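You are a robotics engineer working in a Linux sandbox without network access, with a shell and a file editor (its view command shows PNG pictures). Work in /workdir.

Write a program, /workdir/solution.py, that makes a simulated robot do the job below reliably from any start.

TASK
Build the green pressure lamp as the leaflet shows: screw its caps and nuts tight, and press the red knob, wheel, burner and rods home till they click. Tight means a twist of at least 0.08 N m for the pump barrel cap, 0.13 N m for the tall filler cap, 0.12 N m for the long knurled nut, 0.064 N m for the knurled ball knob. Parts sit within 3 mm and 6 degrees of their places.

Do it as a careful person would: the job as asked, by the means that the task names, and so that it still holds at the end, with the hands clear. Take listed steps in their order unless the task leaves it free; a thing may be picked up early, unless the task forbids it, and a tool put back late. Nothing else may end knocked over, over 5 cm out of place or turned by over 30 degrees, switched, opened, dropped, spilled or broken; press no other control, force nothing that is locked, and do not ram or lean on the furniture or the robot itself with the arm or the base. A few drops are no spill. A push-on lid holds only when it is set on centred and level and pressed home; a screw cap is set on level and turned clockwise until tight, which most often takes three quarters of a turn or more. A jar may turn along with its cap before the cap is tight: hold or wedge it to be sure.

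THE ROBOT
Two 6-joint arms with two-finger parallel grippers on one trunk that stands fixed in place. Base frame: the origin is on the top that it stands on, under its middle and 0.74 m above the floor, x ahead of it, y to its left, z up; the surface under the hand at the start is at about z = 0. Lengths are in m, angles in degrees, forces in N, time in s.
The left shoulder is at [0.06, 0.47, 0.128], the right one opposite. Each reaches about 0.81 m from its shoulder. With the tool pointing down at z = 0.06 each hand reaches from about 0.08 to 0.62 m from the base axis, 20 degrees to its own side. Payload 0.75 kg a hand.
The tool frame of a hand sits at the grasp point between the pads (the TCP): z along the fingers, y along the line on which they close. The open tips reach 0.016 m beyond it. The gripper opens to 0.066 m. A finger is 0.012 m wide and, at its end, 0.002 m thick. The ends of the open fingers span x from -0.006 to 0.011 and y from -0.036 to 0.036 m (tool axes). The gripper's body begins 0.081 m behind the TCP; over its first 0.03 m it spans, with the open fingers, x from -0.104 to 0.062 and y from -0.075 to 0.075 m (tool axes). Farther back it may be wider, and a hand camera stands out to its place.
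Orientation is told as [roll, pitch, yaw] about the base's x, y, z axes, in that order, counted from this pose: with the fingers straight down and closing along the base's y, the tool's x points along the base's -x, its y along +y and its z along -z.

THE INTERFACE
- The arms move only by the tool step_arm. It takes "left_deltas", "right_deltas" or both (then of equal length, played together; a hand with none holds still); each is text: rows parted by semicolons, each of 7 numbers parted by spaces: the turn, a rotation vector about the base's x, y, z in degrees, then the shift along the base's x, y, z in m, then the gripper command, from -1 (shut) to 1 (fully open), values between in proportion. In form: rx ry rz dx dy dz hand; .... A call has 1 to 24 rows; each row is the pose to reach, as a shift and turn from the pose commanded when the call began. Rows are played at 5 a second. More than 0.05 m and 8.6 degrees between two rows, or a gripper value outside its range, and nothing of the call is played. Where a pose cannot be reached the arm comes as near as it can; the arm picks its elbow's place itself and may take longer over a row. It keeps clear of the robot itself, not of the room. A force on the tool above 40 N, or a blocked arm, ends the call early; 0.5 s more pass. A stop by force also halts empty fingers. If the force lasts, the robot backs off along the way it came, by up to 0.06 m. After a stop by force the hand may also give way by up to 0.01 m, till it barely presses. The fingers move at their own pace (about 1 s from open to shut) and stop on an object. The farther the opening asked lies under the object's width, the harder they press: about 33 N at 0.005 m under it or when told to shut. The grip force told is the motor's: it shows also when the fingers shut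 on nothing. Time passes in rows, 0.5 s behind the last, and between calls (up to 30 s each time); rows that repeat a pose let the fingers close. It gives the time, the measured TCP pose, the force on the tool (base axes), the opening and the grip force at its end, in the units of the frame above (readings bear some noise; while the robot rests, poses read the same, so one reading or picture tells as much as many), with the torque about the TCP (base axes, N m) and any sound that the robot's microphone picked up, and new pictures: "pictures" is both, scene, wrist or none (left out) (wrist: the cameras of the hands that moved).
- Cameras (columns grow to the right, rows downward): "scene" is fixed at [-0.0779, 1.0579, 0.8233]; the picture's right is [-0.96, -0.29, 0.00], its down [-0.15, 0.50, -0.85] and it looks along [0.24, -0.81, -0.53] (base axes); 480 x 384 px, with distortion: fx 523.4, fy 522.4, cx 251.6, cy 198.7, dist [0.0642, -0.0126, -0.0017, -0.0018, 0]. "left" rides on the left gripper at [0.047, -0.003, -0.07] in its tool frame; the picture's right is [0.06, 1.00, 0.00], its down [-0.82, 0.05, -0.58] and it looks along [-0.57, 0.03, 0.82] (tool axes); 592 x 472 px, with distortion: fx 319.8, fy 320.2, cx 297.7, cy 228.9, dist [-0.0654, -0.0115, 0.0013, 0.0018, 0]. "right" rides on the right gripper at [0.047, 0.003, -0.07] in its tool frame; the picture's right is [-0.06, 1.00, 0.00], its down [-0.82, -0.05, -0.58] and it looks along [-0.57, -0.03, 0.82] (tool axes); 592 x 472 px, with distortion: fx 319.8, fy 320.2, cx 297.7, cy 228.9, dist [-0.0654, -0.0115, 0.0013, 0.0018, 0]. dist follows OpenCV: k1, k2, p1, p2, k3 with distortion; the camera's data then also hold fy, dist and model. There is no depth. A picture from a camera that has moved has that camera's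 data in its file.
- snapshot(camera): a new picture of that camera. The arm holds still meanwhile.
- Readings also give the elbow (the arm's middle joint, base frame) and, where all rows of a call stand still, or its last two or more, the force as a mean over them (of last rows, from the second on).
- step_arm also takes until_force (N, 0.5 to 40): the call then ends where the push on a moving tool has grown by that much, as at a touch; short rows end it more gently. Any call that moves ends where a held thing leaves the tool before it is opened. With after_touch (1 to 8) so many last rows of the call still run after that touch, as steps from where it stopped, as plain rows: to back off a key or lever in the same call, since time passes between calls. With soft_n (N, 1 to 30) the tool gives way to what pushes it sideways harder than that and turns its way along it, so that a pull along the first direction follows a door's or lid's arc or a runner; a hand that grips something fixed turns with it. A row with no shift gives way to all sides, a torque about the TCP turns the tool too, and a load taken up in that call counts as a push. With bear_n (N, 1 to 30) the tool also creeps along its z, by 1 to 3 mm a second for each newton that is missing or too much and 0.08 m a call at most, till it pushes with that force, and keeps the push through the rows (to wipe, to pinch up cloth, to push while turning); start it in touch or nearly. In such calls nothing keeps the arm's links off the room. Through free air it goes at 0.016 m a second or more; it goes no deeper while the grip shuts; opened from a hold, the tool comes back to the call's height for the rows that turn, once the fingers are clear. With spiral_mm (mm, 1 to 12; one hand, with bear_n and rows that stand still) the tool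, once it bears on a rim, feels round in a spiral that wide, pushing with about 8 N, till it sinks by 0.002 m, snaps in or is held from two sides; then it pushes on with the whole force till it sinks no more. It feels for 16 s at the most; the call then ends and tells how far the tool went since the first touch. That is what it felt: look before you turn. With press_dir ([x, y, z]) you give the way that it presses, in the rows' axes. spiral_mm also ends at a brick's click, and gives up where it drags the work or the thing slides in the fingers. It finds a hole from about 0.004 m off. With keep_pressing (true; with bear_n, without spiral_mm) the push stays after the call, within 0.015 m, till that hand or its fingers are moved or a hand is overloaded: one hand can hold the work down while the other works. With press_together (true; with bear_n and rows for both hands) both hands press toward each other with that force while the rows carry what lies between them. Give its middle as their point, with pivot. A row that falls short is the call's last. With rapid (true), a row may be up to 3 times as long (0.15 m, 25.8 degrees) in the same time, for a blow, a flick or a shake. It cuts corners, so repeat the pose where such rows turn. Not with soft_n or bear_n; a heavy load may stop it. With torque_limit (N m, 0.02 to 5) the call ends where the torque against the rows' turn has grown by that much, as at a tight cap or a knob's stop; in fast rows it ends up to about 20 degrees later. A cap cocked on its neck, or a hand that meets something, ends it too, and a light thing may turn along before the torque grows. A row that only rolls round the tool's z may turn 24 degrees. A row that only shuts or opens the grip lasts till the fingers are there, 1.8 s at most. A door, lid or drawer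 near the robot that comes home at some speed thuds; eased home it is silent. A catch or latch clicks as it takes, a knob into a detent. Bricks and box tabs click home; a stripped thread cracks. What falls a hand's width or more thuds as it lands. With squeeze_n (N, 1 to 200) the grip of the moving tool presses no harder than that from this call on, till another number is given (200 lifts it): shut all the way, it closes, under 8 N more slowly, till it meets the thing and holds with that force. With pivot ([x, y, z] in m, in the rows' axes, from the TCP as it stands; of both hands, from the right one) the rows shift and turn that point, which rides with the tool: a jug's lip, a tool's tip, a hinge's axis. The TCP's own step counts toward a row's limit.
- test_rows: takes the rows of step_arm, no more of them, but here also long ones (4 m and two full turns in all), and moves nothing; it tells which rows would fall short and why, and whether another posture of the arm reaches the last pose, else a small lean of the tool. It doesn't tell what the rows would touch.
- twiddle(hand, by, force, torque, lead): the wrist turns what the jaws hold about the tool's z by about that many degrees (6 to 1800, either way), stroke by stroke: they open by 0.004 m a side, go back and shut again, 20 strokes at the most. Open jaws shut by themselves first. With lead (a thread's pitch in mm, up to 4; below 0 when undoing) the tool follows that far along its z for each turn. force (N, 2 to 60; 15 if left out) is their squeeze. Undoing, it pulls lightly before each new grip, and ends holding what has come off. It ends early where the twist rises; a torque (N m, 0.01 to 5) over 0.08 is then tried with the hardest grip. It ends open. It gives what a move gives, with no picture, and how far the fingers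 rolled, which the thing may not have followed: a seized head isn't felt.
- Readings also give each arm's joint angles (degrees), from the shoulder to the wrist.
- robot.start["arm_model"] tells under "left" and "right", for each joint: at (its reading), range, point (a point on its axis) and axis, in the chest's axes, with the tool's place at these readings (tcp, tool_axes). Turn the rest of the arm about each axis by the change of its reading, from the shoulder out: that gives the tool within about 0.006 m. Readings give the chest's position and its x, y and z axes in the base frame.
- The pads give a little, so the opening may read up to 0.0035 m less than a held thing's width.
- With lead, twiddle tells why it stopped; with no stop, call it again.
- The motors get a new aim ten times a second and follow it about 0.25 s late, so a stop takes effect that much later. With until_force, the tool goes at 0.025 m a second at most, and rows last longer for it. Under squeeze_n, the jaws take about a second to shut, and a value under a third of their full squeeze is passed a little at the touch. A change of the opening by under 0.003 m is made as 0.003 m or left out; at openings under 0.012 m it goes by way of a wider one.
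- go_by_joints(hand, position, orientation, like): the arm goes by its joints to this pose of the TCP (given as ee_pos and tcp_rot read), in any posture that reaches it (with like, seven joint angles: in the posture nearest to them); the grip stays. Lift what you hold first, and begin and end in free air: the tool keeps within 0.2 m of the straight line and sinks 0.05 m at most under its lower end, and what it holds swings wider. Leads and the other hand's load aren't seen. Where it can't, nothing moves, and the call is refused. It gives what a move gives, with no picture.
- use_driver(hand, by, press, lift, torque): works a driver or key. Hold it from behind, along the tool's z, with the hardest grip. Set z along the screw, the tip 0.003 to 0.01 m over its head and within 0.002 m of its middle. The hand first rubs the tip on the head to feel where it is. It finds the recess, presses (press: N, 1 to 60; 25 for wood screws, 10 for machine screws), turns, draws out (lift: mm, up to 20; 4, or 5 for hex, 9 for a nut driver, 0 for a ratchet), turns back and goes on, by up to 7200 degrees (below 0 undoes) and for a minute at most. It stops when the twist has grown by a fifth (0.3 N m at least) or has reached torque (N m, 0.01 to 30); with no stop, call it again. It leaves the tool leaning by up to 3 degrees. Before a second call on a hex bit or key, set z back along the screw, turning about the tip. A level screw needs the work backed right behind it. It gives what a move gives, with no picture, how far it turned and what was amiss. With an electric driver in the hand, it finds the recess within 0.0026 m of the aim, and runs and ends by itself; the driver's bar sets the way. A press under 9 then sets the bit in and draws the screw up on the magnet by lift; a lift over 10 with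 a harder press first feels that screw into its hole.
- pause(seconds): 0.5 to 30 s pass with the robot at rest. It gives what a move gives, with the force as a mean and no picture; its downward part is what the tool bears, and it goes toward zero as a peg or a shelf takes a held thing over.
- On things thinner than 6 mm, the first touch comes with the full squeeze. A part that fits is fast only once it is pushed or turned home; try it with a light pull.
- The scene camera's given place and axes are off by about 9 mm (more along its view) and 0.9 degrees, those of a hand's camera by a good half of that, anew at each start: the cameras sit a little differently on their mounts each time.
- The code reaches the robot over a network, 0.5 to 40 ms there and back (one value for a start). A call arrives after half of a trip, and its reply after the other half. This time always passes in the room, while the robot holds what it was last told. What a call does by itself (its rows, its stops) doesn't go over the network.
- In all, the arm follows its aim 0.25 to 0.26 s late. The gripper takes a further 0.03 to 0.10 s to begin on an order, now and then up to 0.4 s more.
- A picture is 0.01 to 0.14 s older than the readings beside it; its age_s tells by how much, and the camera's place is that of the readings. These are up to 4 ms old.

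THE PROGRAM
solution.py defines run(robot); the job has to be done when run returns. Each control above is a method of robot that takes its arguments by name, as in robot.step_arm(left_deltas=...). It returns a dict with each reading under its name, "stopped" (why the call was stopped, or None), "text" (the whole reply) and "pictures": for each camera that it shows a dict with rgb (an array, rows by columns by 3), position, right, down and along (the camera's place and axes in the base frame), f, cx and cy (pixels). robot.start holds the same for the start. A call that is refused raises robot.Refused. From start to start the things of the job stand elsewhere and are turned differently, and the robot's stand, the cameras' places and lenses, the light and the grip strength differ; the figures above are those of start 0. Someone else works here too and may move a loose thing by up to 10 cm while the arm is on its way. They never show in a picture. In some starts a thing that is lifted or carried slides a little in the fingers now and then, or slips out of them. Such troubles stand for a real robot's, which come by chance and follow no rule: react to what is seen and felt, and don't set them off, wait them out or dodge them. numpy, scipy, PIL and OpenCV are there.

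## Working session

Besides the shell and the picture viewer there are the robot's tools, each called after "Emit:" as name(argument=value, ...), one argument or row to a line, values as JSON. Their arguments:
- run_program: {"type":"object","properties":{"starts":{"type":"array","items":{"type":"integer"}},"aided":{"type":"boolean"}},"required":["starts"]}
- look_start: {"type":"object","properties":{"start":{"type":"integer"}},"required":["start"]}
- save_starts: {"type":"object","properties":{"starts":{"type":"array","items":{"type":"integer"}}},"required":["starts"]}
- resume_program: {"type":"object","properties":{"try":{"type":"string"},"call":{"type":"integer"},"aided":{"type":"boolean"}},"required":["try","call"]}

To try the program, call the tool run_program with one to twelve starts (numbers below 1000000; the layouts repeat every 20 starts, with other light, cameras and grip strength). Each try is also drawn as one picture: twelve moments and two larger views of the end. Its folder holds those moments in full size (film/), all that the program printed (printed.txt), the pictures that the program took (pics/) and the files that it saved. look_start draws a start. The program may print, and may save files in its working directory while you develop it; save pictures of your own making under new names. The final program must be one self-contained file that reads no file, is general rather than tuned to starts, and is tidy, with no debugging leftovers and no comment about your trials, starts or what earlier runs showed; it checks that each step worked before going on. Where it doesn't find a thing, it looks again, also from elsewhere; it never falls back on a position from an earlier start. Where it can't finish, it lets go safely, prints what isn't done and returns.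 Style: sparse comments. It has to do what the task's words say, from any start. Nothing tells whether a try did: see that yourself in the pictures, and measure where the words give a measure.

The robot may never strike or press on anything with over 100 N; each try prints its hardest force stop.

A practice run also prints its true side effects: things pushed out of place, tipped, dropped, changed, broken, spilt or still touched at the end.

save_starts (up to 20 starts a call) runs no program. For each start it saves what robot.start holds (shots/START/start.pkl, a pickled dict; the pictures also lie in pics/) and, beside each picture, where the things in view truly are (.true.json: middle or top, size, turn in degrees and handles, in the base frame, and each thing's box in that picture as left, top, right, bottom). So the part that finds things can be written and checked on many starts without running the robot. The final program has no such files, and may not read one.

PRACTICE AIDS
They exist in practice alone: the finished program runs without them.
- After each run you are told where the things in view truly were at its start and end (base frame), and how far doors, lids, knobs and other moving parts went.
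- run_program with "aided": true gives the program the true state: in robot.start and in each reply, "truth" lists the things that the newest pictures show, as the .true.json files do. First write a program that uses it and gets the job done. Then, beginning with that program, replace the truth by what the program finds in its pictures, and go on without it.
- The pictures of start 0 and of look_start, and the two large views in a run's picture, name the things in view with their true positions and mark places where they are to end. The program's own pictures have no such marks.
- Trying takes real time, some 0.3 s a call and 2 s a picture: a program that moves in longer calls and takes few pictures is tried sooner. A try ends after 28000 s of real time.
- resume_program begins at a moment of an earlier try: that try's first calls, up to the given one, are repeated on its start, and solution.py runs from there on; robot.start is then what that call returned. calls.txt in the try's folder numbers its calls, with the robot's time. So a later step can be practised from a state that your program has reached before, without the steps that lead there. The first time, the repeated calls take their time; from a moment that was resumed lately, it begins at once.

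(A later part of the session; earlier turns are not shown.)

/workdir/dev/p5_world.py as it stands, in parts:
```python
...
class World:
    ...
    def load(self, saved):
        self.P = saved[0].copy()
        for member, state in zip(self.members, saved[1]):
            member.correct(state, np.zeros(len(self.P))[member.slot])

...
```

```bash
cd /workdir; sed -n 3160,3195p runs/016_start58/out.txt | grep -v " fit " | cut -c1-230;  echo; sed -n 3175,3215p runs/016_start59/out.txt | grep -v " fit "| cut -c1-230; echo; sed -n 2945,2978p runs/016_start61/out.txt | grep -v " fit "| cut -c1-230; grep -n "def truly" -A12 dev/dbg.py
```

```text
2204/2102    observe ball True (-6.4 0.4 274.3|0.1 0.5 -100.6) local (-0.1 1.0 262.0|0.2 0.5 -91.1)
2204/2102    stroke False borne 0.02 (-0.1 1.0 262.0|0.2 0.5 -91.1) tank (-7.0 -0.7 12.3|-0.0 0.1 -9.5)
2205/2104      turn True 0.0 -0.2 [ -7.9    0.02 284.09] [-2.6 -5.1 -5.6] twist -0.06 lag -0.33 op 30.7 []
2205/2104      creep [ 1.48  0.29 -0.29 -0.3   0.47 -0.38] [-0.13  0.    0.    0.   -0.27  0.  ] [0. 0. 0. 0. 0. 0.] [-2.6 -5.1 -5.6]
2206/2105      creep [-0.9  -0.54 -1.12 -0.76  0.86 -0.58] [0.   0.   0.   0.14 0.28 0.58] [-1.  0.  0.  0. -1.  0.] [-1.3 -2.  -1.8]
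2207/2106      creep [-0.46  1.03 -0.82 -0.55  0.37  0.32] [ 0.    0.    0.    0.25 -0.17  0.  ] [-1.  0.  0.  1.  1.  1.] [-0.4 -1.3 -1.4]
2210/2108    gripped opening 25.5 [-0.7  0.2  0. ]
2211/2110      turn True 60.0 59.2 [ -7.17  -0.1  285.17] [-0.3 -2.1  0.6] twist 0.03 lag 0.92 op 25.0 []
2215/2112    observe ball True (-6.5 0.4 274.2|-0.1 0.6 -100.6) local (-0.2 1.0 262.0|0.0 0.5 -91.1)
2215/2112    stroke False borne 0.02 (-0.2 1.0 262.0|0.0 0.5 -91.1) tank (-7.1 -0.6 12.3|-0.0 0.1 -9.5)
2216/2113      turn True 0.0 -0.0 [ -7.26  -0.28 285.56] [-1.5 -2.3 -3.2] twist -0.03 lag -0.69 op 30.9 []
2216/2113      creep [ 0.78  0.65 -1.82 -0.65  0.41  0.14] [-0.04  0.    0.4   0.   -0.5   0.  ] [0. 0. 0. 0. 0. 0.] [-1.5 -2.3 -3.2]
2217/2114      creep [-0.09 -0.89  0.   -0.88  0.7  -0.31] [-0.04  0.    0.    0.    0.25  0.  ] [ 0.  0.  1.  0. -1.  0.] [2.4 4.8 2.7]
2218/2115      creep [ 0.23 -0.21  1.27 -0.58  0.49 -0.39] [-0.04  0.    0.    0.    0.    0.  ] [-1.  0.  1.  0.  1.  0.] [3.9 6.2 5. ]
2221/2117    gripped opening 25.5 [ 1.9  0.8 -0.8]
2222/2119      turn True 60.0 59.1 [ -7.57   0.25 280.69] [2.9 3.2 3.6] twist 0.12 lag 0.88 op 23.9 []
2223/2120      turn True 61.5 60.5 [ -7.6    0.24 280.68] [-0.8 -2.5 -2. ] twist 0.17 lag 0.99 op 23.9 []
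2224/2120      turn True 63.0 61.9 [ -7.7    0.2  280.72] [-1.3 -4.3 -2.4] twist 0.19 lag 1.08 op 23.9 []
2226/2122    >> step_arm None heard: pop

2162/2015      creep [ 0.88 -0.62 -1.89  0.47  0.58 -0.73] [-0.12  0.    0.    0.    0.    0.72] [-1.  0.  0.  0. -1.  0.] [0.8 0.1 1. ]
2163/2016      creep [ 0.09 -1.4  -2.31  0.03  0.48 -0.05] [-0.09  0.    0.    0.    0.36  0.  ] [-1.  0.  0.  0. -1.  1.] [2.9 5.8 5.2]
2166/2018    gripped opening 25.4 [2.3 0.3 0.6]
2167/2020      turn True 60.0 59.4 [ -6.18  -0.26 285.75] [1.6 3.  5.4] twist 0.03 lag 0.34 op 24.2 []
2171/2022    observe ball True (-3.5 1.1 273.6|1.2 0.2 -19.7) local (0.1 1.9 261.5|1.2 0.2 -14.3)
2171/2022    stroke False borne 0.01 (0.1 1.2 261.5|1.2 0.2 -14.3) tank (-4.1 -0.6 12.1|0.0 0.1 -5.3)
2172/2025      turn True 0.0 -0.2 [ -6.52  -0.06 288.91] [1.2 1.8 0.9] twist -0.05 lag -0.38 op 31.2 []
2172/2025      creep [ 2.97  0.33 -5.78  0.8   0.86  0.05] [-0.66  0.    1.13  0.93 -1.13  0.  ] [0. 0. 0. 0. 0. 0.] [1.2 1.8 0.9]
2173/2026      creep [ 0.74 -0.99  0.67  0.36  0.06  0.15] [-0.2   0.    0.    0.17  0.13  0.  ] [-1.  0.  1.  1. -1.  0.] [ 4.   6.  10.6]
2174/2026      creep [ 1.27  0.68  1.2   0.55 -0.53  0.6 ] [-0.09  0.    0.    0.   -0.37 -0.61] [-1.  0.  1.  1.  1.  0.] [-1.5  0.8  0.7]
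2177/2029    gripped opening 25.0 [-1.9 -5.1 -1.9]
2178/2031      turn True 60.0 59.6 [ -6.62  -0.14 280.83] [-2.5 -3.8  0.1] twist 0.04 lag 0.41 op 24.0 []

2039/1948    stroke False borne 0.00 (0.9 1.2 263.4|1.4 -0.2 -15.4) tank (-0.6 -4.5 12.3|-0.0 0.1 -18.3)
2040/1949      turn True 0.0 -0.1 [  0.76  -4.68 285.32] [-0.2  0.  -0.7] twist -0.04 lag -0.33 op 31.2 []
2040/1949      creep [ 0.17  0.8  -0.17  0.26  0.25 -0.07] [ 0.    0.    0.    0.09 -0.22  0.  ] [0. 0. 0. 0. 0. 0.] [-0.2  0.  -0.7]
2041/1950      creep [ 0.19 -1.15 -1.46 -0.22  0.49 -0.51] [-0.2   0.    0.    0.29  0.27  0.  ] [ 0.  0.  0.  1. -1.  0.] [3.6 4.4 1.9]
2042/1951      creep [-0.7  -0.1  -0.67 -0.28  0.16 -0.47] [0.   0.   0.   0.14 0.15 0.  ] [-1.  0.  0.  1.  1.  0.] [3.  3.9 2.2]
2045/1954    gripped opening 25.6 [-5.1 -7.8 -5.5]
2046/1956      turn True 60.0 59.5 [ -1.28  -4.96 286.98] [-2.9 -2.6 -0.6] twist 0.02 lag 0.54 op 24.9 []
2050/1957    observe ball True (1.2 -3.6 275.6|1.1 -0.4 -33.9) local (0.9 1.3 263.3|1.2 -0.3 -15.4)
2050/1957    stroke False borne 0.01 (0.9 1.2 263.3|1.2 -0.3 -15.4) tank (-0.5 -4.5 12.3|-0.0 0.1 -18.5)
2051/1959      turn True 0.0 -0.6 [ -1.15  -6.11 289.09] [-2.1 -1.2 -1.1] twist -0.06 lag 0.05 op 31.0 []
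2051/1959      creep [ 2.18  2.29 -4.01 -0.21 -0.64 -1.06] [ 0.3   0.    0.94 -0.89 -1.45  0.93] [0. 0. 0. 0. 0. 0.] [-2.1 -1.2 -1.1]
2052/1960      creep [-0.24 -0.31 -0.39 -0.27  0.44 -0.28] [0.   0.   0.13 0.   0.   0.3 ] [ 1.  0.  1. -1. -1.  1.] [4.6 3.7 4.7]
2053/1961      creep [-0.1  -0.27  1.42 -0.15  0.14  0.08] None [ 1.  0.  1. -1. -1.  1.] [3.6 6.3 6.4]
2055/1963    gripped opening 25.5 [-1.3 -0.6  0.5]
2056/1965      turn True 60.0 59.1 [  0.45  -3.47 281.79] [2.4 4.9 0.1] twist 0.09 lag 0.86 op 24.1 []
2057/1965      turn True 61.5 60.5 [  0.35  -3.88 281.81] [0.9 1.4 0.2] twist 0.13 lag 0.96 op 24.1 []
2058/1966      turn True 63.0 61.4 [  0.47  -3.74 281.83] [-1.7 -1.1 -0.6] twist 0.24 lag 1.54 op 24.3 []
2060/1968    >> step_arm None heard: pop
27:def truly():
28-    return [(t['yaw'], t['centre'][2]) for t in getattr(REC, 'truth', None) or [] if t['name'] == KEY.get(NOW)] if REC and 'truth' in vars(REC) else ''
29-def pose(T): return '(%.1f %.1f %.1f|%.1f %.1f %.1f)' % (*T[:3, 3] / MM, *rotvec(T[:3, :3]) / DEG)
30-_fit = World.fit
31-def fit_logged(self, views, things, *a, **k):
32-    before = [t.T for t in things]; cam = views[0].arm.camera()
33-    q = _fit(self, views, things, *a, **k)
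34-    say('  fit', ''.join(v.arm.side[0] + str(v.n) for v in views), [t.name for t in things] if len(things) < 4 else len(things), '%.2f' % q, self.count, 'cam %.1f' % (norm(gap(cam, views[0].T)[:3]) / MM),
35-        ' '.join('%s %.1f' % (t.name, norm(gap(t.T, b)[:3]) / MM) for t, b in zip(things, before) if norm(gap(t.T, b)[:3]) > .5 * MM))
36-    note(self, views, things, q)
37-    return q
38-def note(self, views, things, q):
39-    for view in views: pickle.dump(('fit', view.n, dict(side=view.arm.side, T=view.arm.camera(), q=q, hand={a.side: (a.T, a.opening) for a in self.arms}, fitted=[t.name for t in things], things={n: t.T for n, t in self.things.items()})), LOG)
```

```bash
cd /workdir/dev; cat dbg.py | head -27; sed -n 40,200p dbg.py; python - <<'E'
import json
p=json.load(open('params.json'))
print({k:v for k,v in p.items() if k[:3] in('ba_','hd_','ro_','bu_','rg_','f_x','f_y','f_z','f_t','nu_')})
E
```

```text
# ---- development logging
import os, pickle, time, traceback, sys
np.set_printoptions(precision=2, suppress=True, linewidth=200)
START = int(os.getcwd().split('start')[-1]) if 'start' in os.getcwd() else -1
OUT, LOG = open('out.txt', 'w'), open('log.pkl', 'wb')
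LIMIT = 1e9
class TimeUp(Exception): pass
class Rec:
    def __init__(s, robot):
        s.r, s.start, s.Refused, s.n, s.clock = robot, robot.start, robot.Refused, 0, 0
    def __getattr__(s, name):
        def f(**k):
            if s.clock > LIMIT: raise TimeUp()
            try: r = getattr(s.r, name)(**k)
            except s.Refused as e:
                say('REFUSED', name, e); pickle.dump((name, k, str(e)), LOG); raise
            s.n += 1; s.clock = r.get('clock', s.clock); s.truth = r.get('truth')
            pickle.dump((name, k, {**r, 'pictures': {c: {a: b for a, b in p.items() if a != 'rgb'} for c, p in (r.get('pictures') or {}).items()}}), LOG); LOG.flush()
            extra = [l for l in r.get('text', '').split('\n') if l and not l.startswith(('clock', 'left', 'right', 'chest'))]
            if name != 'snapshot' and (extra or r.get('stopped')): say('   >>', name, r.get('stopped'), '|'.join(extra)[:400])
            return r
        return f
REC = None
def say(*a): print('%d/%.0f' % (REC.n, REC.clock) if REC else '', *a, file=OUT, flush=True)
KEY = {'pump cap': 'pump barrel cap', 'filler cap': 'tall filler cap', 'nut': 'long knurled nut', 'ball': 'knurled ball knob'}
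NOW = None
def truly():
_track = track
def track(views, part, *a):
    r = _track(views, part, *a); note(views[0].arm.world, views, [part], r); return r
World.fit = fit_logged
_snap = World.snap
def snap_logged(self, arm):
    view = _snap(self, arm); view.n = REC.n; return view
World.snap = snap_logged
def wrap_run(f):
    def run(robot):
        global REC
        REC = Rec(robot); t0 = time.time()
        pickle.dump(('start', None, {**robot.start, 'pictures': {c: {a: b for a, b in p.items() if a != 'rgb'} for c, p in robot.start['pictures'].items()}}), LOG)
        try: f(REC)
        except Exception: say(traceback.format_exc())
        say('END wall %.0f cpu %.0f' % (time.time() - t0, time.process_time())); LOG.flush()
    return run
def report(world):
    import json, glob
    NAMES={'leather-cupped plunger':'plunger','fuel strainer':'strainer','perforated collar':'collar','burner plate':'plate','brass heat baffle':'baffle','straight generator':'generator','clean glass globe':'globe','frame top ring':'ring','green enamel hood':'hood','pump barrel cap':'pump cap','red pump knob':'knob','tall filler cap':'filler cap','black valve handwheel':'wheel','long knurled nut':'nut','twin-mantle burner':'burner'}
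    tr = {NAMES.get(t['name']): np.array(t['centre']) for f in glob.glob(f'/workdir/shots/{START%20}/pics/*.true.json') for t in json.load(open(f))['things']}
    org = np.r_[tr['plate'][:2] - [.11, .175], 0]
    say('SURVEY', ' '.join('%s:%s' % (n, 'MISSING' if n not in world.things else '%.0f' % (norm(apply(world.things[n].T, (world.things[n].cloud.max(0) + world.things[n].cloud.min(0)) / 2) - tr[n] + org) / MM) if n in tr else pose(world.things[n].T)) for n in ZONES))

import io, glob
class _P(pickle.Pickler):
    def persistent_id(s, o):
        if isinstance(o, Rec): return 'robot'
        if isinstance(o, type) and globals().get(o.__name__) is o and o.__module__ == Rec.__module__: return o.__name__
class _U(pickle.Unpickler):
    def persistent_load(s, k): return REC if k == 'robot' else globals()[k]
def checkpoint(world, tag):
    data = dict(P=world.P, members=[m.side if isinstance(m, Arm) else m.name for m in world.members],
                arms={a.side: {k: v for k, v in vars(a).items() if k not in ('world', 'other', 'fingers', 'held', 'body', 'forearm', 'view')} for a in world.arms},
                things={n: (t.local, None if t.parent is None else t.parent.name, t.slot, t.firm) for n, t in world.kit.items()}, known=list(world.things))
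    pickle.dump(data, open('ck_%.1f.pkl' % REC.clock, 'wb')); say('CHECKPOINT', tag)
def restore(robot):
    f = sorted(glob.glob('/workdir/runs/*_start%d/ck_%.1f.pkl' % (START, robot.start['clock'])))[-1]
    d = pickle.load(open(f, 'rb')); world = World.__new__(World)
    world.robot, world.P, world.sounds = robot, d['P'], []
    world.troubles, world.last_seen, world.fixed, world.setbacks = (Trouble, robot.Refused, ValueError), {}, set(), 0
    world.board = Thing('board', SHAPES['board'])
    world.kit = {name: Thing(name, SHAPES[name.rstrip(' 1234')]) for name in ('tank', *PARTS)}
    for n, (local, parent, slot, firm) in d['things'].items():
        t = world.kit[n]; t.local, t.parent, t.slot, t.firm = local, world.kit.get(parent, world.board if parent == 'board' else None), slot, firm
    world.things = {n: world.kit.get(n, world.board) for n in d['known']}
    world.arms = [Arm.__new__(Arm), Arm.__new__(Arm)]; world.left, world.right = world.arms
    for a, side, o in zip(world.arms, ('left', 'right'), world.arms[::-1]):
        vars(a).update(d['arms'][side]); a.world, a.other, a.held = world, o, None
        a.fingers = [Thing('finger', FINGERS[k], frame(k * Y * a.opening / 2), parent=a) for k in (-1, 1)]
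        a.body, a.forearm = Thing('hand', HAND, parent=a), Thing('forearm', FOREARM)
    for a in world.arms: world.snap(a)
    world.members = [getattr(world, n) if n in ('left', 'right') else world.kit[n] for n in d['members']]
    say('RESTORED', f); return world
def begin(robot):
    if robot.start['clock'] > 1: return restore(robot)
    world = World(robot); survey(world); report(world); checkpoint(world, 'survey'); return world
STEP = {s.name: s for s in STEPS}
def do(world, names):
    global NOW
    for n in names:
        NOW = n; say('STEP', n); t0 = REC.clock
        ok = build_in(world, STEP[n])
        say('RESULT', n, ok, '%.0fs' % (REC.clock - t0), pose(world.things[n].local) if n in world.things else 'lost', world.sounds)
        if not any(a.held for a in world.arms): checkpoint(world, n)
        if not ok: return False
    return True
ALL = [s.name for s in STEPS]
{'ba_R': 12.4, 'ba_h': 22.0, 'ba_r': 9.1, 'bu_R': 7.88, 'bu_cr': 2.94, 'bu_cy': 26.05, 'bu_cz': 92.7, 'bu_h': 156.66, 'bu_l': 42.4, 'bu_m0': 44.65, 'bu_m1': 46.11, 'bu_mr': 10.55, 'bu_r': 5.85, 'bu_r0': 5.81, 'bu_sR': 8.23, 'bu_sr': 2.94, 'bu_sz': 78.53, 'bu_w': 15.05, 'bu_x': -13.98, 'bu_z0': 10.67, 'bu_z1': 13.78, 'bu_zb': 89.44, 'bu_zt': 96.27, 'f_t': 0.65, 'f_xb': -1.6, 'f_xb2': -21.43, 'f_xf': 8.68, 'f_xf2': 20.17, 'f_y0': -0.05, 'f_yb': 5.54, 'f_yo': 24.15, 'hd_R': 65.42, 'hd_h': 52.7, 'hd_r': 3.89, 'hd_r1': 26.0, 'hd_r2': 28.96, 'hd_r3': 8.44, 'hd_z0': 8.0, 'hd_z1': 8.6, 'hd_z2': 24.6, 'hd_z3': 47.6, 'hd_z4': 48.3, 'nu_R': 10.3, 'nu_b': 6.0, 'nu_h': 30.0, 'nu_r': 3.3, 'rg_R': 66.94, 'rg_Ri': 50.79, 'rg_Ro': 52.88, 'rg_h': 9.79, 'rg_r': 3.3, 'rg_t': 2.71, 'ro_R': 5.16, 'ro_h': 94.06, 'ro_r': 2.95, 'ro_r2': 2.36, 'ro_t': 0.74, 'ro_z0': 82.1, 'ro_z1': 84.97, 'ro_z2': 90.9, 'f_z': 15.29, 'bu_ce':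 25.78, 'ba_b': 7.7, 'bu_m2': 8.59, 'bu_m3': 50.01, 'bu_m4': 10.94, 'bu_m5': 8.9, 'bu_m6': 78.57, 'ba_R0': 11.0, 'hd_f': 44.0, 'ba_z0': 3.0, 'ba_z1': 4.6, 'ba_z2': 7.2, 'ba_z3': 17.0, 'ba_z4': 21.6, 'ro_zc': 78.65}
```

```bash
cd /workdir; sed -n 3215,3252p runs/016_start59/out.txt | grep -v " fit "| cut -c1-230; echo;  sed -n 4685,4718p runs/016_start56/out.txt | grep -v " fit "| cut -c1-230; echo; sed -n 3060,3095p runs/016_start69/out.txt | grep -v " fit "| cut -c1-230; cat dev/p7_plan.py | sed -n 130,247p
```

```text
2182/2033    observe ball True (-3.4 1.3 273.4|1.1 0.0 -19.7) local (-0.2 1.9 261.3|1.1 -0.0 -14.3)
2182/2033    stroke False borne 0.02 (-0.2 1.2 261.3|1.1 -0.0 -14.3) tank (-3.8 -0.5 12.1|0.0 0.1 -5.4)
2183/2035      turn True 0.0 0.6 [ -5.52  -1.3  281.79] [-0.2 -4.2 -3.4] twist -0.09 lag -1.03 op 31.2 []
2183/2035      creep [ 1.97  1.71  0.    1.01 -0.3   0.16] [-0.1   0.    0.    0.   -0.71  0.  ] [0. 0. 0. 0. 0. 0.] [-0.2 -4.2 -3.4]
2184/2036      creep [ 1.15  0.42  0.    0.7   0.1  -0.55] [-0.09  0.    0.    0.   -0.27  0.5 ] [-1.  0.  0.  0. -1.  0.] [-1.8 -2.7 -2. ]
2185/2037      creep [-0.36 -1.54 -1.29 -0.04  0.28  0.22] [-0.05  0.    0.    0.    0.45  0.  ] [-1.  0.  0.  0. -1.  1.] [ 0.5 -0.6  0. ]
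2188/2039    gripped opening 25.0 [ 0.8 -2.2  0.4]
2189/2041      turn True 60.0 59.1 [ -5.51  -0.06 284.98] [0.4 1.5 1.7] twist 0.06 lag 0.56 op 24.4 []
2193/2043    observe ball True (-3.2 1.3 273.3|1.0 0.2 -19.1) local (-0.3 1.9 261.2|1.0 0.1 -14.4)
2193/2043    stroke False borne 0.03 (-0.3 1.2 261.2|1.0 0.1 -14.4) tank (-3.4 -0.4 12.1|0.0 0.1 -4.8)
2194/2046      turn True 0.0 -0.6 [ -5.37   0.55 286.21] [-2.  -2.3 -3.6] twist -0.07 lag -0.36 op 31.4 []
2194/2046      creep [ 2.06 -0.07 -3.4   0.48  0.35  0.34] [-0.45  0.    0.66  0.6  -0.65 -0.51] [0. 0. 0. 0. 0. 0.] [-2.  -2.3 -3.6]
2195/2046      creep [ 0.55  0.26 -0.82  0.47  0.25 -0.05] [-0.2   0.    0.18  0.38 -0.25  0.  ] [-1.  0.  1.  1. -1. -1.] [2.4 6.  5.3]
2196/2047      creep [-0.65 -0.29  0.44  0.13 -0.07 -0.01] [0.   0.   0.   0.11 0.16 0.  ] [-1.  0.  1.  1. -1. -1.] [ 4.2  7.  10.2]
2199/2050    gripped opening 25.3 [1.6 1.4 0.1]
2200/2052    >> step_arm stopped in row 5 (right hand): the torque grew by the amount asked; the commanded pose is now the measured one stopped in row 5 (right hand): the torque grew by the amount asked; the commanded pose is now 
2200/2052      turn False 56.7 56.7 [ -4.56   0.03 280.32] [-0.5  0.4  0.4] twist -0.05 lag 0.00 op 23.7 []
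2201/2052      turn True 58.2 57.4 [ -4.75   0.08 280.2 ] [0.3 0.6 0. ] twist 0.11 lag 0.80 op 23.7 []
2202/2053      turn True 59.7 58.4 [ -4.64   0.1  280.23] [-1.9 -2.1 -0.2] twist 0.18 lag 1.31 op 23.8 []
2203/2054      turn True 61.2 59.8 [ -4.44   0.09 280.33] [-2.2 -2.2 -0.5] twist 0.23 lag 1.36 op 23.8 []
2205/2056    >> step_arm None heard: pop

2166/2112    observe ball True (-5.1 -0.7 274.5|0.2 2.9 -88.2) local (-0.1 0.1 262.2|0.0 2.8 -75.9)
2166/2112    stroke False borne 0.00 (-0.1 0.1 262.2|0.1 2.8 -75.9) tank (-5.5 -1.0 12.3|-0.0 0.1 -12.4)
2167/2113    >> step_arm None head pan, tilt: [-4.8, 56.3]
2167/2113      turn True 0.0 0.1 [ -5.93  -2.66 286.06] [ 0.2  0.1 -0.1] twist -0.02 lag -0.55 op 30.8 []
2167/2113      creep [ 1.18  1.63 -2.04 -0.79  0.41 -0.19] [-0.03  0.    0.52  0.   -0.87  0.  ] [0. 0. 0. 0. 0. 0.] [ 0.2  0.1 -0.1]
2168/2114    >> step_arm None head pan, tilt: [-4.8, 56.3]
2168/2114      creep [ 0.31  0.16 -1.18 -1.07  0.76 -0.45] [ 0.    0.    0.25  0.   -0.22  0.43] [ 0.  0.  1.  0. -1.  0.] [2.3 4.1 4.7]
2169/2115    >> step_arm None head pan, tilt: [-4.8, 56.3]
2169/2115      creep [-0.35 -0.43  0.82 -1.14  0.66 -0.08] [0.   0.   0.   0.   0.16 0.  ] [ 0.  0.  1.  0. -1.  1.] [4.1 6.2 7.8]
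2170/2116    >> step_arm None head pan, tilt: [-4.8, 56.3]
2171/2116    >> step_arm None head pan, tilt: [-4.8, 56.3]
2172/2118    >> step_arm None head pan, tilt: [-4.8, 56.3]
2172/2118    gripped opening 26.2 [ 0.2 -0.6  0. ]
2173/2120    >> step_arm stopped in row 6 (right hand): the torque grew by the amount asked; the commanded pose is now the measured one head pan, tilt: [-4.8, 56.3]|stopped in row 6 (right hand): the torque grew by the amount aske
2173/2120      turn False 68.7 68.7 [ -5.68  -1.52 280.73] [-1.8 -2.  -0.3] twist -0.04 lag 0.06 op 23.9 []
2174/2120    >> step_arm None head pan, tilt: [-4.8, 56.3]
2174/2120      turn True 70.2 69.4 [ -5.68  -1.49 280.66] [ 1.8  2.5 -0.6] twist 0.08 lag 0.88 op 23.9 []
2175/2121    >> step_arm None head pan, tilt: [-4.8, 56.3]
2175/2121      turn True 71.7 70.8 [ -5.59  -1.5  280.64] [-0.7 -1.5  0.3] twist 0.16 lag 0.97 op 24.3 []
2176/2122    >> step_arm None head pan, tilt: [-4.8, 56.3]
2176/2122      turn True 73.2 71.9 [ -5.73  -1.82 280.79] [-2.6 -6.7 -1.4] twist 0.24 lag 1.38 op 24.3 []
2177/2123    >> step_arm None head pan, tilt: [-4.8, 56.3]
2178/2124    >> step_arm None head pan, tilt: [-4.8, 56.3]|heard: pop

2143/2139    observe ball True (0.6 4.0 276.1|-3.1 1.0 -98.1) local (-0.6 0.4 263.8|-3.0 0.8 -92.7)
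2143/2139    stroke True borne 0.18 (-0.6 0.4 263.8|-2.6 0.5 -92.7) tank (0.7 3.6 12.3|0.0 0.1 -5.4)
2146/2141    observe ball True (0.8 4.1 276.0|-2.0 0.2 -98.1) local (-0.2 0.6 263.7|-1.9 0.1 -92.7)
2146/2141 TROUBLE the ball is not tight 
2149/2144   hold left cost 12.3 lean 32 turn 210 angle 60 [-61.88  18.2   58.09  -3.17  71.33 -29.23]
2149/2144   hold right cost 10.2 lean 28 turn 210 angle 60 [ 60.65  14.05  62.76  -1.28  78.33 -28.76]
2149/2144   watch 51 best 2.58 own 0.24 far 0.15 slope 14
2154/2150      creep [-0.82 -0.26 -3.46  0.36 -0.35  0.41] [ 0.   -0.33  1.13  0.16 -0.72 -0.4 ] [-1. -1.  1.  1. -1. -1.] [ 5.4 10.3  6.8]
2155/2150      creep [-0.69  0.21  0.    0.5  -0.31  0.17] [ 0.   -0.29  0.5   0.2  -0.49 -0.18] [-1. -1.  1.  1. -1. -1.] [5.3 9.9 6.1]
2156/2151      creep [-0.33 -0.04 -4.51 -0.01 -0.04 -0.11] [ 0.   -0.05  0.84  0.06 -0.46  0.  ] [-1. -1.  1.  1. -1. -1.] [5.4 9.7 6. ]
2157/2152      creep [ 0.15  0.55 -2.5   0.08 -0.08 -0.19] [ 0.    0.    0.48  0.04 -0.45  0.  ] [-1. -1.  1.  1. -1. -1.] [ 5.  10.1  6.5]
2158/2153      creep [-0.25 -0.2  -2.5  -0.19  0.05 -0.16] [ 0.    0.    0.41  0.03 -0.15  0.  ] [-1. -1.  1.  1. -1. -1.] [3.1 4.  1.7]
2159/2154      creep [-0.33  0.33 -2.5   0.02  0.05 -0.15] [ 0.    0.    0.44  0.12 -0.3   0.  ] [-1. -1.  1.  1. -1. -1.] [4.5 9.3 5.6]
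2160/2154      creep [ 0.8  -0.04 -2.5  -0.02 -0.26 -0.24] [-0.08  0.    0.46  0.   -0.39  0.  ] [-1. -1.  1.  1. -1. -1.] [1.6 3.6 2.3]
2161/2155      creep [ 1.04  0.06 -2.5   0.1  -0.42 -0.23] [-0.1   0.    0.48  0.   -0.47  0.  ] [-1. -1.  1.  1. -1. -1.] [4.  8.5 4.6]
2162/2156      creep [ 0.42 -0.2  -2.18 -0.03 -0.35 -0.18] [-0.05  0.    0.38  0.   -0.25  0.  ] [-1. -1.  1.  1. -1. -1.] [3.3 6.9 5. ]
2163/2157      creep [-0.62  0.19  0.5   0.11 -0.53 -0.04] [ 0.   -0.18  0.23  0.17 -0.25 -0.16] [-1. -1.  1.  1. -1. -1.] [4.3 7.3 5.1]
2164/2157      creep [-0.62  0.19  0.6   0.12 -0.54 -0.04] [ 0.   -0.19  0.22  0.17 -0.25 -0.16] [-1. -1.  1.  1. -1. -1.] [3.4 5.  2.7]
2165/2158    at grasp (1.2 0.4 3.4|-0.5 -0.2 -0.1)
2167/2160    gripped opening 25.2 [0.8 2.7 7.4]
2168/2162    >> step_arm stopped in row 5 (right hand): the torque grew by the amount asked; the commanded pose is now the measured one heard: pop|stopped in row 5 (right hand): the torque grew by the amount asked; the commanded p
2168/2162      turn False 52.9 52.9 [  1.47   5.8  282.36] [1.  2.1 2.6] twist -0.13 lag -0.04 op 24.2 []
2169/2163      turn True 54.4 53.3 [  1.5    5.86 282.35] [-0.3 -1.   0.3] twist -0.02 lag 1.04 op 24.2 []
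2170/2163      turn True 55.9 54.9 [  1.82   5.55 282.31] [1.1 2.5 3.7] twist -0.04 lag 0.91 op 24.2 []
2171/2164      turn True 57.4 56.3 [  2.04   5.47 282.33] [1.  2.2 3.6] twist 0.02 lag 1.01 op 24.3 []
2172/2165      turn True 58.9 57.7 [  2.24   5.28 282.23] [1.1 1.4 3.8] twist 0.02 lag 1.19 op 24.3 []
2173/2166      turn True 60.4 58.9 [  2.09   5.09 282.21] [-1.1 -4.7 -2.1] twist 0.11 lag 1.43 op 24.3 []
        Q = ends[0] + RANDOM.uniform(-0.5, 1.5, (count, 1)).clip(0, 1) * (ends[1] - ends[0])
        T = self.arm.posed(Q)[0]
        T[:, :3, 3] += wild * (RANDOM.normal((0, 0, 0.1), 0.08, (count, 3)) - 0.05 * T[:, :3, 2])
        moved = self.arm.solve(T)
        Q = Q + wild * RANDOM.normal([0, -20, -5, 0, 0, 0], [20, 15, 15, 8, 15, 15], Q.shape) * DEG
        Q = np.where(np.isfinite(strain(moved))[:, None] & (RANDOM.random((count, 1)) < 0.7), moved, Q)
        return Q[np.isfinite(strain(Q))]


def travel(arm, goal, opening=None):
    """Goes to a posture through free air."""
    if opening is not None and opening < arm.opening - 5 * MM:
        arm.grip(opening)
    path = Room(arm).route(goal, max(arm.opening, opening or 0))
    path[0] = arm.q
    if opening is not None:
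        arm.hand = 2 * opening / OPEN - 1
    if not arm.follow(path, 30 * MM if arm.held is None else 24 * MM, True):
        raise Trouble(f'the {arm.side} arm was stopped on its way')
    if not arm.sure and Room(arm).margins(arm.q[None], arm.opening)[0] > 12 * MM:
        arm.anchor()


def park(arm):
    travel(arm, REST * [1 if arm.side == 'left' else -1, 1, 1, 1, 1, 1], OPEN)


def line(arm, goal, stride=15 * MM):
    """Moves the tool straight to a pose."""
    Q = arm.solve(between(arm.T, goal))
    if not np.isfinite(Q).all() or np.abs(np.diff(Q, axis=0)).max() > 20 * DEG:
        raise Trouble(f'the {arm.side} arm cannot reach that far')
    if not arm.follow(Q - Q[0] + arm.q, stride):
        raise Trouble(f'the {arm.side} arm was stopped')


def withdraw(arm):
    """Draws the open hand out from between the parts, upward or back along the fingers."""
    room, back, choices = Room(arm), -arm.T[:3, 2], []
    for way, length in itertools.product((Z, unit(Z + back), back), (0.03, 0.045, 0.06, 0.08)):
        goal = shifted(arm.T, way * length)
        margins = room.margins(arm.solve(between(arm.T, goal)), arm.opening)
        choices.append((min(margins[-1], WIDE) + 5 * min(margins.min() - margins[0], 0) - 0.03 * length, goal))
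    line(arm, max(choices, key=lambda choice: choice[0])[1])


def creep(arm, goal, point):
    """One small move to the goal, minding most where a point of the tool gets to, and sparing joints that would
    have to turn back. Returns whether there was anything to gain."""
    weight = 1 / np.r_[0.15 * MM, 0.15 * MM, 0.5 * MM, 0.4 * DEG, 0.4 * DEG, 0.4 * DEG]
    e = weight * gap(goal @ frame(point), arm.T @ frame(point))
    J = weight[:, None] * lever(-arm.T[:3, :3] @ point) @ np.kron(np.eye(2), arm.base[:3, :3]) @ arm.J
    least, best = e @ e - 3, None
    for free in np.array(list(itertools.product((0, 1), repeat=6))[1:]):
        dq = np.linalg.solve((J * free).T @ (J * free) + np.eye(6) / DEG ** 2, (J * free).T @ e)
        cost = norm(J @ dq - e) ** 2 + free @ ((np.sign(dq) != arm.slack) * [2, 30, 15, 2, 3, 1] + 0.2)
        if cost < least:
            least, best = cost, dq
    say('     creep', e / weight / np.r_[[MM] * 3, [DEG] * 3], None if best is None else best / DEG, arm.slack, arm.force)  #D
    if best is not None and not arm.follow(np.array([arm.q, arm.q + best]), 4 * MM):
        raise Trouble(f'the {arm.side} arm was stopped')
    return best is not None


def above(arm, goal, point):
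    return apply(arm.T, point)[2] - apply(goal, point)[2]


def steer(arm, goal, point, steps=4, spare=1.2 * MM):
    """Creeps to the goal; the tool may stay under it by spare."""
    for _ in range(steps):
        height = above(arm, goal, point)
        if not creep(arm, shifted(goal, np.clip(height, -spare, 0) * Z), point):
            break


def lower(arm, goal, point):
    """Creeps down the upright line to the goal, or until the tool meets something; returns how far it fell short."""
    calm = max(arm.force[2], 3.0)
    for _ in range(60):
        height = above(arm, goal, point)
        stride = min(height, 2.5 * MM) if height < 9 * MM else min(height - 6.5 * MM, 10 * MM)
        if height < 0.7 * MM or not creep(arm, shifted(goal, (height - stride) * Z), point):
            break
        if height - above(arm, goal, point) > 0.7 * stride:
            calm = min(max(arm.force[2], 2.0), calm + 1.5)
        if arm.force[2] > calm + 6:
            break
    return above(arm, goal, point)


def sights(arm, target, distances, slopes):
    """Postures from which the camera sees the target clear of the fingers, with each one's line of sight."""
    grid = itertools.product(np.arange(0, 360, 15.0), slopes, (0, -35, 35, -70, 70, -110, 110), distances)
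    way, slope, roll, far = (np.array(list(grid)) * [DEG, DEG, DEG, 1]).T
    V = spins(Z, way) @ spins(Y, np.pi / 2 + slope)
    R = V @ spins(Z, roll) @ rot(Y * 17 * DEG)
    Q = arm.solve(frames(target - far[:, None] * V[:, :, 2] - R @ arm.mount[:3, 3], R))
    k = np.isfinite(strain(Q))
    return Q[k], V[k, :, 2], far[k], roll[k]


def visit(arm, Q, cost, suits=None):
    """Goes to the cheapest of the postures Q that is clear and suits."""
    room = Room(arm)
    order = np.argsort(cost + 0.6 * strain(Q) + 0.15 * norm((Q - arm.q) * STRAIN, axis=1))[:1200]
    for k in np.array_split(order, len(order) // 24 + 1):
        for i in k[room.margins(Q[k], OPEN) > WIDE + 8 * MM]:
            if suits is None or suits(i):
                return travel(arm, Q[i], OPEN)
    raise Trouble(f'the {arm.side} arm finds no place to look from')


def aim(arm, target, way, slope, far):
    """Points the camera at the target, as nearly as it can along that heading and slope (degrees)."""
    Q, lines, distance, roll = sights(arm, target, far * np.array([0.85, 1, 1.2]), slope + np.array([-24, -12, 0, 10]))
    wish = heading(way * DEG) * np.cos(slope * DEG) - Z * np.sin(slope * DEG)
    visit(arm, Q, 2 * norm(lines - wish, axis=1) + 2 * np.abs(distance / far - 1) + 0.3 * np.abs(roll))
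```

```bash
cd /workdir; for s in 57 62 63; do echo "== $s"; R=016 /tmp/seg $s "rod 1" | grep -v " fit \|creep" | cut -c1-210 | head -42; done
```

```text
== 57
1278/1262   plan rod 1 left to tank (42.0 42.0 114.0|0.0 0.0 0.0) cost 2.0 = 0.7 + 1.3 lean 30 turn 270>315 [-57.  21.  70.  -2.  60.  10.] total 3.8
1278/1262   watch 50 best 2.06 own 0.31 far 0.16 slope 26
1292/1282    at grasp (1.7 0.0 3.2|0.2 -0.4 -0.1)
1293/1283    gripped opening 5.9 [0.7 0.3 2.6]
1296/1285    observe rod 1 True (4.9 384.1 58.0|-0.2 0.5 -0.2) local (37.4 -0.3 70.2|-109.8 -110.5 29.6)
1299/1290    observe rod 1 True (50.8 24.6 152.6|-0.4 0.1 24.8) local (37.7 -0.4 69.3|-110.0 -110.7 29.1)
1304/1293    observe rod 1 True (51.1 24.1 141.3|0.5 -0.1 24.7) local (37.7 -0.3 69.4|-110.0 -110.8 29.1)
1309/1295    observe rod 1 True (50.9 23.8 138.9|-0.3 0.3 24.8) local (37.7 -0.2 69.5|-110.0 -110.7 29.3)
1313/1298    gate 0 (50.2 23.6 137.3|-0.4 0.3 24.8) off [-0.44  0.18  2.21]
1323/1307    down (50.7 23.6 125.1|-2.2 -0.0 24.6) short -1.1 [ 4.  -6.7 11.5]
1325/1307    observe rod 1 True (50.8 23.6 125.0|-2.0 -0.1 24.7) local (37.7 -0.2 69.7|-109.9 -110.6 29.5)
1328/1310    >> step_arm None heard: thud, thud
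1330/1310    observe rod 1 False (51.0 22.7 126.2|-2.0 -0.1 23.9) local (42.4 41.7 114.0|-2.0 -0.6 45.0)
1332/1313   inspect rod 1 [0.15 0.18] [122. 108.] [-0.12 -0.14] best 0.15 lead 0.02 (53.0 21.3 126.1|-2.7 -2.0 23.9)
1334/1314   inspect rod 1 [0.21 0.2 ] [238. 212.] [-0.06 -0.13] best 0.21 lead 0.07 (51.1 22.9 126.1|-0.9 0.4 23.9)
1334/1314 TROUBLE the rod 1 is not where it was 
1343/1328   find rod 1 0.07 (55.8 141.3 18.6|-2.8 94.2 2.6) rod 1 0.07 (162.4 144.7 15.0|126.6 0.9 -127.2) rod 1 0.05 (69.3 144.9 14.8|0.3 89.9 -0.3)
1343/1328   inspect rod 1 [0. 0.] [0. 0.] [-0.  0.] best 0.00 lead 0.00 (149.5 146.8 16.5|120.8 3.6 -130.1)
1343/1328   inspect rod 1 [0. 0.] [0. 0.] [-0.  0.] best 0.00 lead 0.00 (149.5 146.8 16.5|120.8 3.6 -130.1)
1343/1328   inspect rod 1 [0. 0.] [0. 0.] [-0.  0.] best 0.00 lead 0.00 (149.5 146.8 16.5|120.8 3.6 -130.1)
1343/1328   inspect rod 1 [0. 0.] [0. 0.] [-0.  0.] best 0.00 lead 0.00 (149.5 146.8 16.5|120.8 3.6 -130.1)
1345/1344   inspect rod 1 [0.5  0.47] [ 92. 101.] [0.19 0.18] best 0.50 lead 0.01 (55.3 144.2 27.7|-2.2 94.9 1.9)
1347/1347   inspect rod 1 [0.52 0.53] [158. 159.] [0.22 0.23] best 0.53 lead 0.01 (149.8 140.3 19.4|-127.4 0.7 126.7)
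1347/1347 TROUBLE no grasp serves for the rod 1 
1351/1353   inspect rod 1 [0.27 0.51] [68. 64.] [-0.03  0.21] best 0.51 lead 0.23 (55.0 144.4 15.6|-124.9 -0.7 -129.1)
1353/1358   inspect rod 1 [0.61 0.37] [ 98. 111.] [0.29 0.08] best 0.61 lead 0.21 (148.8 144.6 15.3|0.2 -89.5 0.2)
1353/1358 TROUBLE no grasp serves for the rod 1 
1355/1360   inspect rod 1 [0. 0.] [0. 0.] [ 0. -0.] best 0.00 lead 0.00 (148.8 144.6 16.5|0.2 -89.5 0.2)
1357/1365   inspect rod 1 [0.66 0.54] [45. 54.] [0.33 0.26] best 0.66 lead 0.07 (149.4 142.9 16.8|-0.7 -91.0 -0.7)
1357/1365   inspect rod 1 [0.66 0.53] [45. 53.] [0.33 0.25] best 0.66 lead 0.08 (149.4 142.9 16.8|-0.7 -91.0 -0.7)
1359/1366   inspect rod 1 [0.67 0.68] [82. 80.] [0.37 0.37] best 0.67 lead 0.00 (149.0 142.7 16.9|-0.9 -91.1 -0.9)
1359/1366 TROUBLE no grasp serves for the rod 1 
1361/1368   inspect rod 1 [0. 0.] [0. 0.] [-0.  0.] best 0.00 lead 0.00 (54.9 144.6 17.0|125.4 -1.3 127.9)
1363/1373   inspect rod 1 [0.67 0.48] [48. 58.] [0.34 0.2 ] best 0.67 lead 0.13 (148.4 142.1 18.4|-0.4 -90.8 -0.4)
1363/1373   inspect rod 1 [0.67 0.48] [49. 57.] [0.34 0.2 ] best 0.67 lead 0.14 (148.4 141.9 18.6|-0.5 -91.0 -0.5)
1365/1375   inspect rod 1 [0.68 0.51] [104. 112.] [0.36 0.22] best 0.68 lead 0.14 (148.6 141.2 19.3|-1.0 -91.7 -0.9)
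1365/1375 TROUBLE no grasp serves for the rod 1 
1367/1377 RESULT rod 1 False 115s (148.6 141.2 19.3|-1.0 -91.7 -0.9) ['heard: thud, thud']
1367/1377 CHECKPOINT rod 1
1370/1387 END wall 2425 cpu 121
== 62
1231/1215   plan rod 1 left to tank (-42.0 42.0 114.0|0.0 0.0 0.0) cost 1.4 = 0.4 + 1.0 lean 20 turn 270>300 [-58.  20.  70.  -4.  72.  14.] total 4.2
1231/1215   watch 57 best 2.21 own 0.17 far 0.20 slope 26
1245/1232    at grasp (0.7 -0.2 1.8|-0.3 0.1 0.1)
1246/1233    gripped opening 5.9 [1.8 0.7 6.4]
1249/1235    observe rod 1 True (5.6 386.7 60.3|-0.4 -0.1 0.0) local (25.1 -0.6 76.7|-116.2 -117.1 19.2)
1252/1239    observe rod 1 True (-39.0 51.7 154.1|-0.0 0.1 16.6) local (25.5 -0.5 76.0|-116.3 -117.2 19.3)
1257/1242    observe rod 1 True (-38.2 49.5 142.4|-0.0 0.5 16.7) local (25.5 -0.4 75.9|-116.3 -117.2 19.3)
1262/1244    observe rod 1 True (-37.5 50.0 140.4|-0.5 -0.5 16.8) local (25.5 -0.3 75.9|-116.3 -117.2 19.3)
1266/1247    gate 0 (-37.9 49.8 137.2|-0.5 -0.6 17.4) off [-0.49 -0.43  1.98]
1273/1253    down (-37.3 50.4 126.4|-1.4 -1.1 17.6) short 0.1 [ 4.2 -7.7  9.6]
1275/1253    observe rod 1 True (-37.3 50.6 126.4|-1.2 -1.2 17.7) local (25.8 -0.1 75.8|-116.3 -117.1 19.7)
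1280/1258    observe rod 1 True (-37.3 50.8 126.5|0.2 0.1 17.5) local (-42.1 42.2 114.1|0.1 0.0 31.0)
1282/1260   inspect rod 1 [0.67 0.58] [125. 112.] [0.42 0.24] best 0.67 lead 0.18 (-37.3 51.9 126.3|0.9 -0.0 17.6)
1284/1262   inspect rod 1 [0.68 0.6 ] [224. 184.] [0.45 0.24] best 0.68 lead 0.21 (-37.1 51.0 126.4|0.1 -0.0 17.6)
1284/1262   plan rod 1 right to tank (42.0 -42.0 114.0|0.0 0.0 0.0) cost 3.3 = 2.4 + 0.9 lean -30 turn 180>285 [ 41.  14.  80.  24.  66. 125.] total 3.3
1284/1262   watch 50 best 2.76 own 0.37 far 0.20 slope 38
1297/1281    at grasp (-0.6 -0.4 1.5|-0.2 0.3 -0.2)
1298/1282    gripped opening 6.5 [1.8 7.  1.1]
1301/1284    observe rod 1 True (-38.5 50.0 171.5|-0.5 0.1 17.7) local (-34.3 0.5 71.4|173.4 0.2 47.2)
1305/1296    observe rod 1 True (25.1 -50.6 150.4|-0.2 0.9 92.0) local (-35.5 -0.1 71.2|-173.2 -0.1 -48.3)
1310/1298    observe rod 1 True (23.9 -50.9 144.4|0.5 -0.6 92.0) local (-35.4 -0.3 71.4|-173.1 0.1 -48.1)
1315/1301    observe rod 1 True (23.7 -50.7 137.7|-0.0 0.9 92.5) local (-35.4 -0.4 71.5|-173.1 0.1 -48.0)
1319/1304    gate 0 (24.7 -51.8 136.9|-0.5 1.2 92.6) off [ 0.38 -0.47  1.83]
1320/1305    down (26.0 -44.9 134.5|0.3 -0.1 92.3) short 8.3 [ 5.7  5.1 14.6]
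1324/1307    observe rod 1 True (27.4 -46.7 139.7|-0.3 0.4 92.5) local (-36.0 -0.5 70.9|-172.7 0.2 -49.1)
1328/1310    gate 0 (23.9 -52.3 136.2|0.1 0.1 92.5) off [-0.47 -0.98  1.13]
1330/1313    down (24.2 -49.8 134.7|0.5 -2.4 91.9) short 8.5 [6.1 5.2 9.2]
1334/1315    observe rod 1 True (24.1 -52.7 137.9|-1.2 -1.4 91.8) local (-38.0 0.3 69.6|172.3 0.2 51.6)
1338/1318    gate 0 (24.1 -53.2 135.2|-0.2 -1.7 91.1) off [-0.25 -1.82  0.18]
1341/1321    down (25.7 -48.5 133.2|0.4 -2.1 90.7) short 7.0 [-4.5 -4.4  9.4]
1345/1323    observe rod 1 True (26.3 -49.0 139.5|0.3 -1.6 90.7) local (-37.6 -0.1 68.2|-172.2 -0.0 -52.0)
1349/1326    gate 0 (25.0 -51.6 135.4|-0.9 -0.8 89.7) off [ 0.55 -0.13  0.37]
1351/1329    down (24.5 -48.2 134.8|0.2 -3.1 88.9) short 8.6 [ 4.9  6.  10. ]
1355/1331    observe rod 1 True (25.6 -47.4 140.3|0.1 -3.5 88.8) local (-37.3 0.1 68.4|172.4 0.1 51.6)
1359/1334    gate 0 (23.5 -50.5 138.9|-1.0 -2.2 87.7) off [-0.92  0.83  3.85]
1368/1341    down (23.1 -50.8 123.7|0.6 1.2 88.0) short -2.4 [-3.  -2.2  8.4]
1370/1341    observe rod 1 True (22.9 -49.7 124.1|1.2 0.9 88.1) local (-36.5 -0.1 68.9|-172.5 -0.1 -50.6)
1375/1345    observe rod 1 False (22.9 -49.8 126.2|1.2 0.9 88.1) local (39.6 -41.5 114.0|1.1 1.0 101.4)
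1378/1352   inspect rod 1 [0.31 0.33] [123. 107.] [0.04 0.  ] best 0.31 lead 0.04 (22.4 -48.2 126.9|2.3 0.6 88.1)
1381/1360   inspect rod 1 [0.21 0.22] [250. 219.] [-0.07 -0.1 ] best 0.21 lead 0.03 (22.6 -54.0 125.0|-0.6 4.8 88.1)
1381/1360 TROUBLE the rod 1 is not where it was 
1389/1371   find rod 1 -0.16 (0.6 385.6 12.1|0.8 6.6 0.0) rod 1 -0.18 (30.0 -54.5 125.9|-116.3 17.8 119.4) rod 1 -0.19 (25.0 -47.6 138.3|4.4 2.4 -13.4)
== 63
1198/1164   plan rod 1 left to tank (-42.0 42.0 114.0|0.0 0.0 0.0) cost 1.4 = 0.4 + 1.0 lean 20 turn 225>285 [-62.  14.  77. -10.  68.  19.] total 3.7
1198/1164   watch 53 best 2.38 own 0.37 far 0.20 slope 26
1211/1180    at grasp (0.6 -0.1 1.9|0.2 -0.4 -0.1)
1212/1181    gripped opening 5.9 [-2.  -0.2  2.2]
1215/1183    observe rod 1 True (4.7 386.8 57.6|0.4 0.0 0.5) local (26.9 0.4 76.0|-157.2 -65.3 28.2)
1218/1187    observe rod 1 True (-40.0 44.4 153.2|0.2 0.2 55.7) local (27.4 0.2 75.4|-157.0 -65.3 28.2)
1222/1189    observe rod 1 True (-39.7 40.2 143.3|0.2 -0.2 56.1) local (27.3 0.1 75.4|-157.1 -65.3 28.0)
1227/1192    observe rod 1 True (-40.1 39.9 140.0|-0.4 0.7 55.7) local (27.3 0.1 75.3|-157.1 -65.3 27.9)
1231/1195    gate 0 (-40.3 40.6 136.5|-0.4 0.9 55.7) off [-0.64 -0.17  1.28]
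1239/1201    down (-39.3 40.5 125.4|-2.0 1.0 55.4) short -0.9 [ 3.8 -7.9 11.3]
1241/1201    observe rod 1 True (-39.8 40.8 125.4|-1.4 1.0 55.3) local (27.9 -0.2 75.2|-156.6 -65.1 28.4)
1244/1205    >> step_arm None heard: thud
1246/1205    observe rod 1 False (-40.2 40.8 126.3|-1.4 1.1 55.3) local (-42.4 40.9 114.0|-1.4 0.9 59.5)
1248/1208   inspect rod 1 [0.29 0.27] [133. 114.] [ 0.02 -0.05] best 0.29 lead 0.07 (-34.4 40.6 126.5|-3.2 -3.9 55.3)
1250/1210   inspect rod 1 [0.24 0.24] [262. 224.] [-0.03 -0.08] best 0.24 lead 0.05 (-35.6 37.9 127.6|-5.2 -1.5 55.3)
1250/1210 TROUBLE the rod 1 is not where it was 
1258/1221   find rod 1 -0.05 (-33.2 -76.7 131.1|-53.5 79.3 52.3) rod 1 -0.10 (-60.6 -70.1 132.7|-4.0 90.8 3.9) rod 1 -0.11 (-96.4 16.4 12.6|-56.9 76.2 57.1)
1264/1240   find rod 1 -0.16 (-101.6 17.3 18.5|-55.4 75.0 57.2) rod 1 -0.16 (-73.3 107.6 17.7|81.3 59.8 -82.2) rod 1 -0.18 (-25.3 45.4 135.7|12.0 93.8 -11.1)
1272/1264   find rod 1 0.03 (187.2 43.0 9.5|-71.5 72.0 67.3) rod 1 -0.04 (191.3 -1.9 2.4|69.7 70.7 -68.1) rod 1 -0.04 (191.2 -109.7 2.5|-69.7 70.8 67.9)
1274/1274   inspect rod 1 [0.34 0.37] [140. 123.] [0.04 0.07] best 0.37 lead 0.03 (191.7 136.8 14.7|65.6 63.1 -74.0)
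1276/1277   inspect rod 1 [0.31 0.29] [222. 215.] [ 0.01 -0.01] best 0.31 lead 0.02 (192.2 43.8 13.4|-68.0 66.9 71.2)
1282/1287   find rod 1 -0.13 (5.3 380.1 12.9|-4.8 -0.3 -0.0) rod 1 -0.13 (136.6 267.9 18.4|-117.4 16.9 119.4) rod 1 -0.15 (50.2 146.9 21.7|-0.3 90.8 0.3)
1288/1307   find rod 1 -0.13 (-292.7 111.1 -1.8|60.3 63.5 -71.1) rod 1 -0.13 (2.6 385.6 12.0|0.2 0.4 0.0) rod 1 -0.13 (-126.9 -5.8 12.2|70.1 70.5 -68.3)
1294/1327   find rod 1 0.05 (150.9 202.2 21.2|-130.0 0.6 124.0) rod 1 -0.05 (149.4 151.7 19.1|131.2 4.1 -119.5) rod 1 -0.07 (70.4 201.8 20.4|-0.9 88.7 1.0)
1294/1327   inspect rod 1 [0. 0.] [0. 0.] [-0.  0.] best 0.00 lead 0.00 (56.9 203.0 16.8|0.3 87.3 -0.4)
1294/1327   inspect rod 1 [0. 0.] [0. 0.] [-0.  0.] best 0.00 lead 0.00 (56.9 203.0 16.8|0.3 87.3 -0.4)
1294/1327   inspect rod 1 [0. 0.] [0. 0.] [-0.  0.] best 0.00 lead 0.00 (56.9 203.0 16.8|0.3 87.3 -0.4)
1294/1327   inspect rod 1 [0. 0.] [0. 0.] [-0.  0.] best 0.00 lead 0.00 (56.9 203.0 16.8|0.3 87.3 -0.4)
1294/1327   inspect rod 1 [0. 0.] [0. 0.] [-0.  0.] best 0.00 lead 0.00 (56.9 203.0 16.8|0.3 87.3 -0.4)
1294/1327   inspect rod 1 [0. 0.] [0. 0.] [-0.  0.] best 0.00 lead 0.00 (56.9 203.0 16.8|0.3 87.3 -0.4)
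1296/1343   inspect rod 1 [0.53 0.37] [71. 44.] [0.28 0.05] best 0.53 lead 0.23 (150.2 201.0 27.2|-133.1 3.3 118.0)
1299/1350   inspect rod 1 [0.49 0.36] [77. 93.] [0.17 0.06] best 0.49 lead 0.11 (151.9 196.2 20.1|-130.3 6.0 118.2)
1299/1350 TROUBLE no grasp serves for the rod 1 
1303/1353   inspect rod 1 [0.49 0.38] [97. 91.] [0.19 0.08] best 0.49 lead 0.11 (152.4 203.0 30.1|0.0 -98.6 1.1)
1303/1353   inspect rod 1 [0.49 0.38] [97. 92.] [0.19 0.08] best 0.49 lead 0.11 (152.6 203.0 30.1|0.0 -98.5 1.1)
1306/1361   inspect rod 1 [0.44 0.33] [190. 215.] [0.12 0.03] best 0.44 lead 0.09 (152.1 203.1 30.4|0.1 -97.3 1.2)
1306/1361 TROUBLE the rod 1 is not where it was 
1314/1372   find rod 1 0.09 (55.1 148.2 14.1|-0.4 89.6 0.4) rod 1 0.06 (164.4 148.6 14.5|-127.2 0.1 127.3) rod 1 -0.04 (130.0 148.5 14.2|-126.5 0.1 127.9)
1314/1372   inspect rod 1 [0. 0.] [0. 0.] [ 0. -0.] best 0.00 lead 0.00 (55.1 148.2 16.6|-0.4 89.6 0.4)
1314/1372   inspect rod 1 [0. 0.] [0. 0.] [ 0. -0.] best 0.00 lead 0.00 (55.1 148.2 16.6|-0.4 89.6 0.4)
1314/1372   inspect rod 1 [0. 0.] [0. 0.] [ 0. -0.] best 0.00 lead 0.00 (55.1 148.2 16.6|-0.4 89.6 0.4)
1314/1372   inspect rod 1 [0. 0.] [0. 0.] [ 0. -0.] best 0.00 lead 0.00 (55.1 148.2 16.6|-0.4 89.6 0.4)
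```

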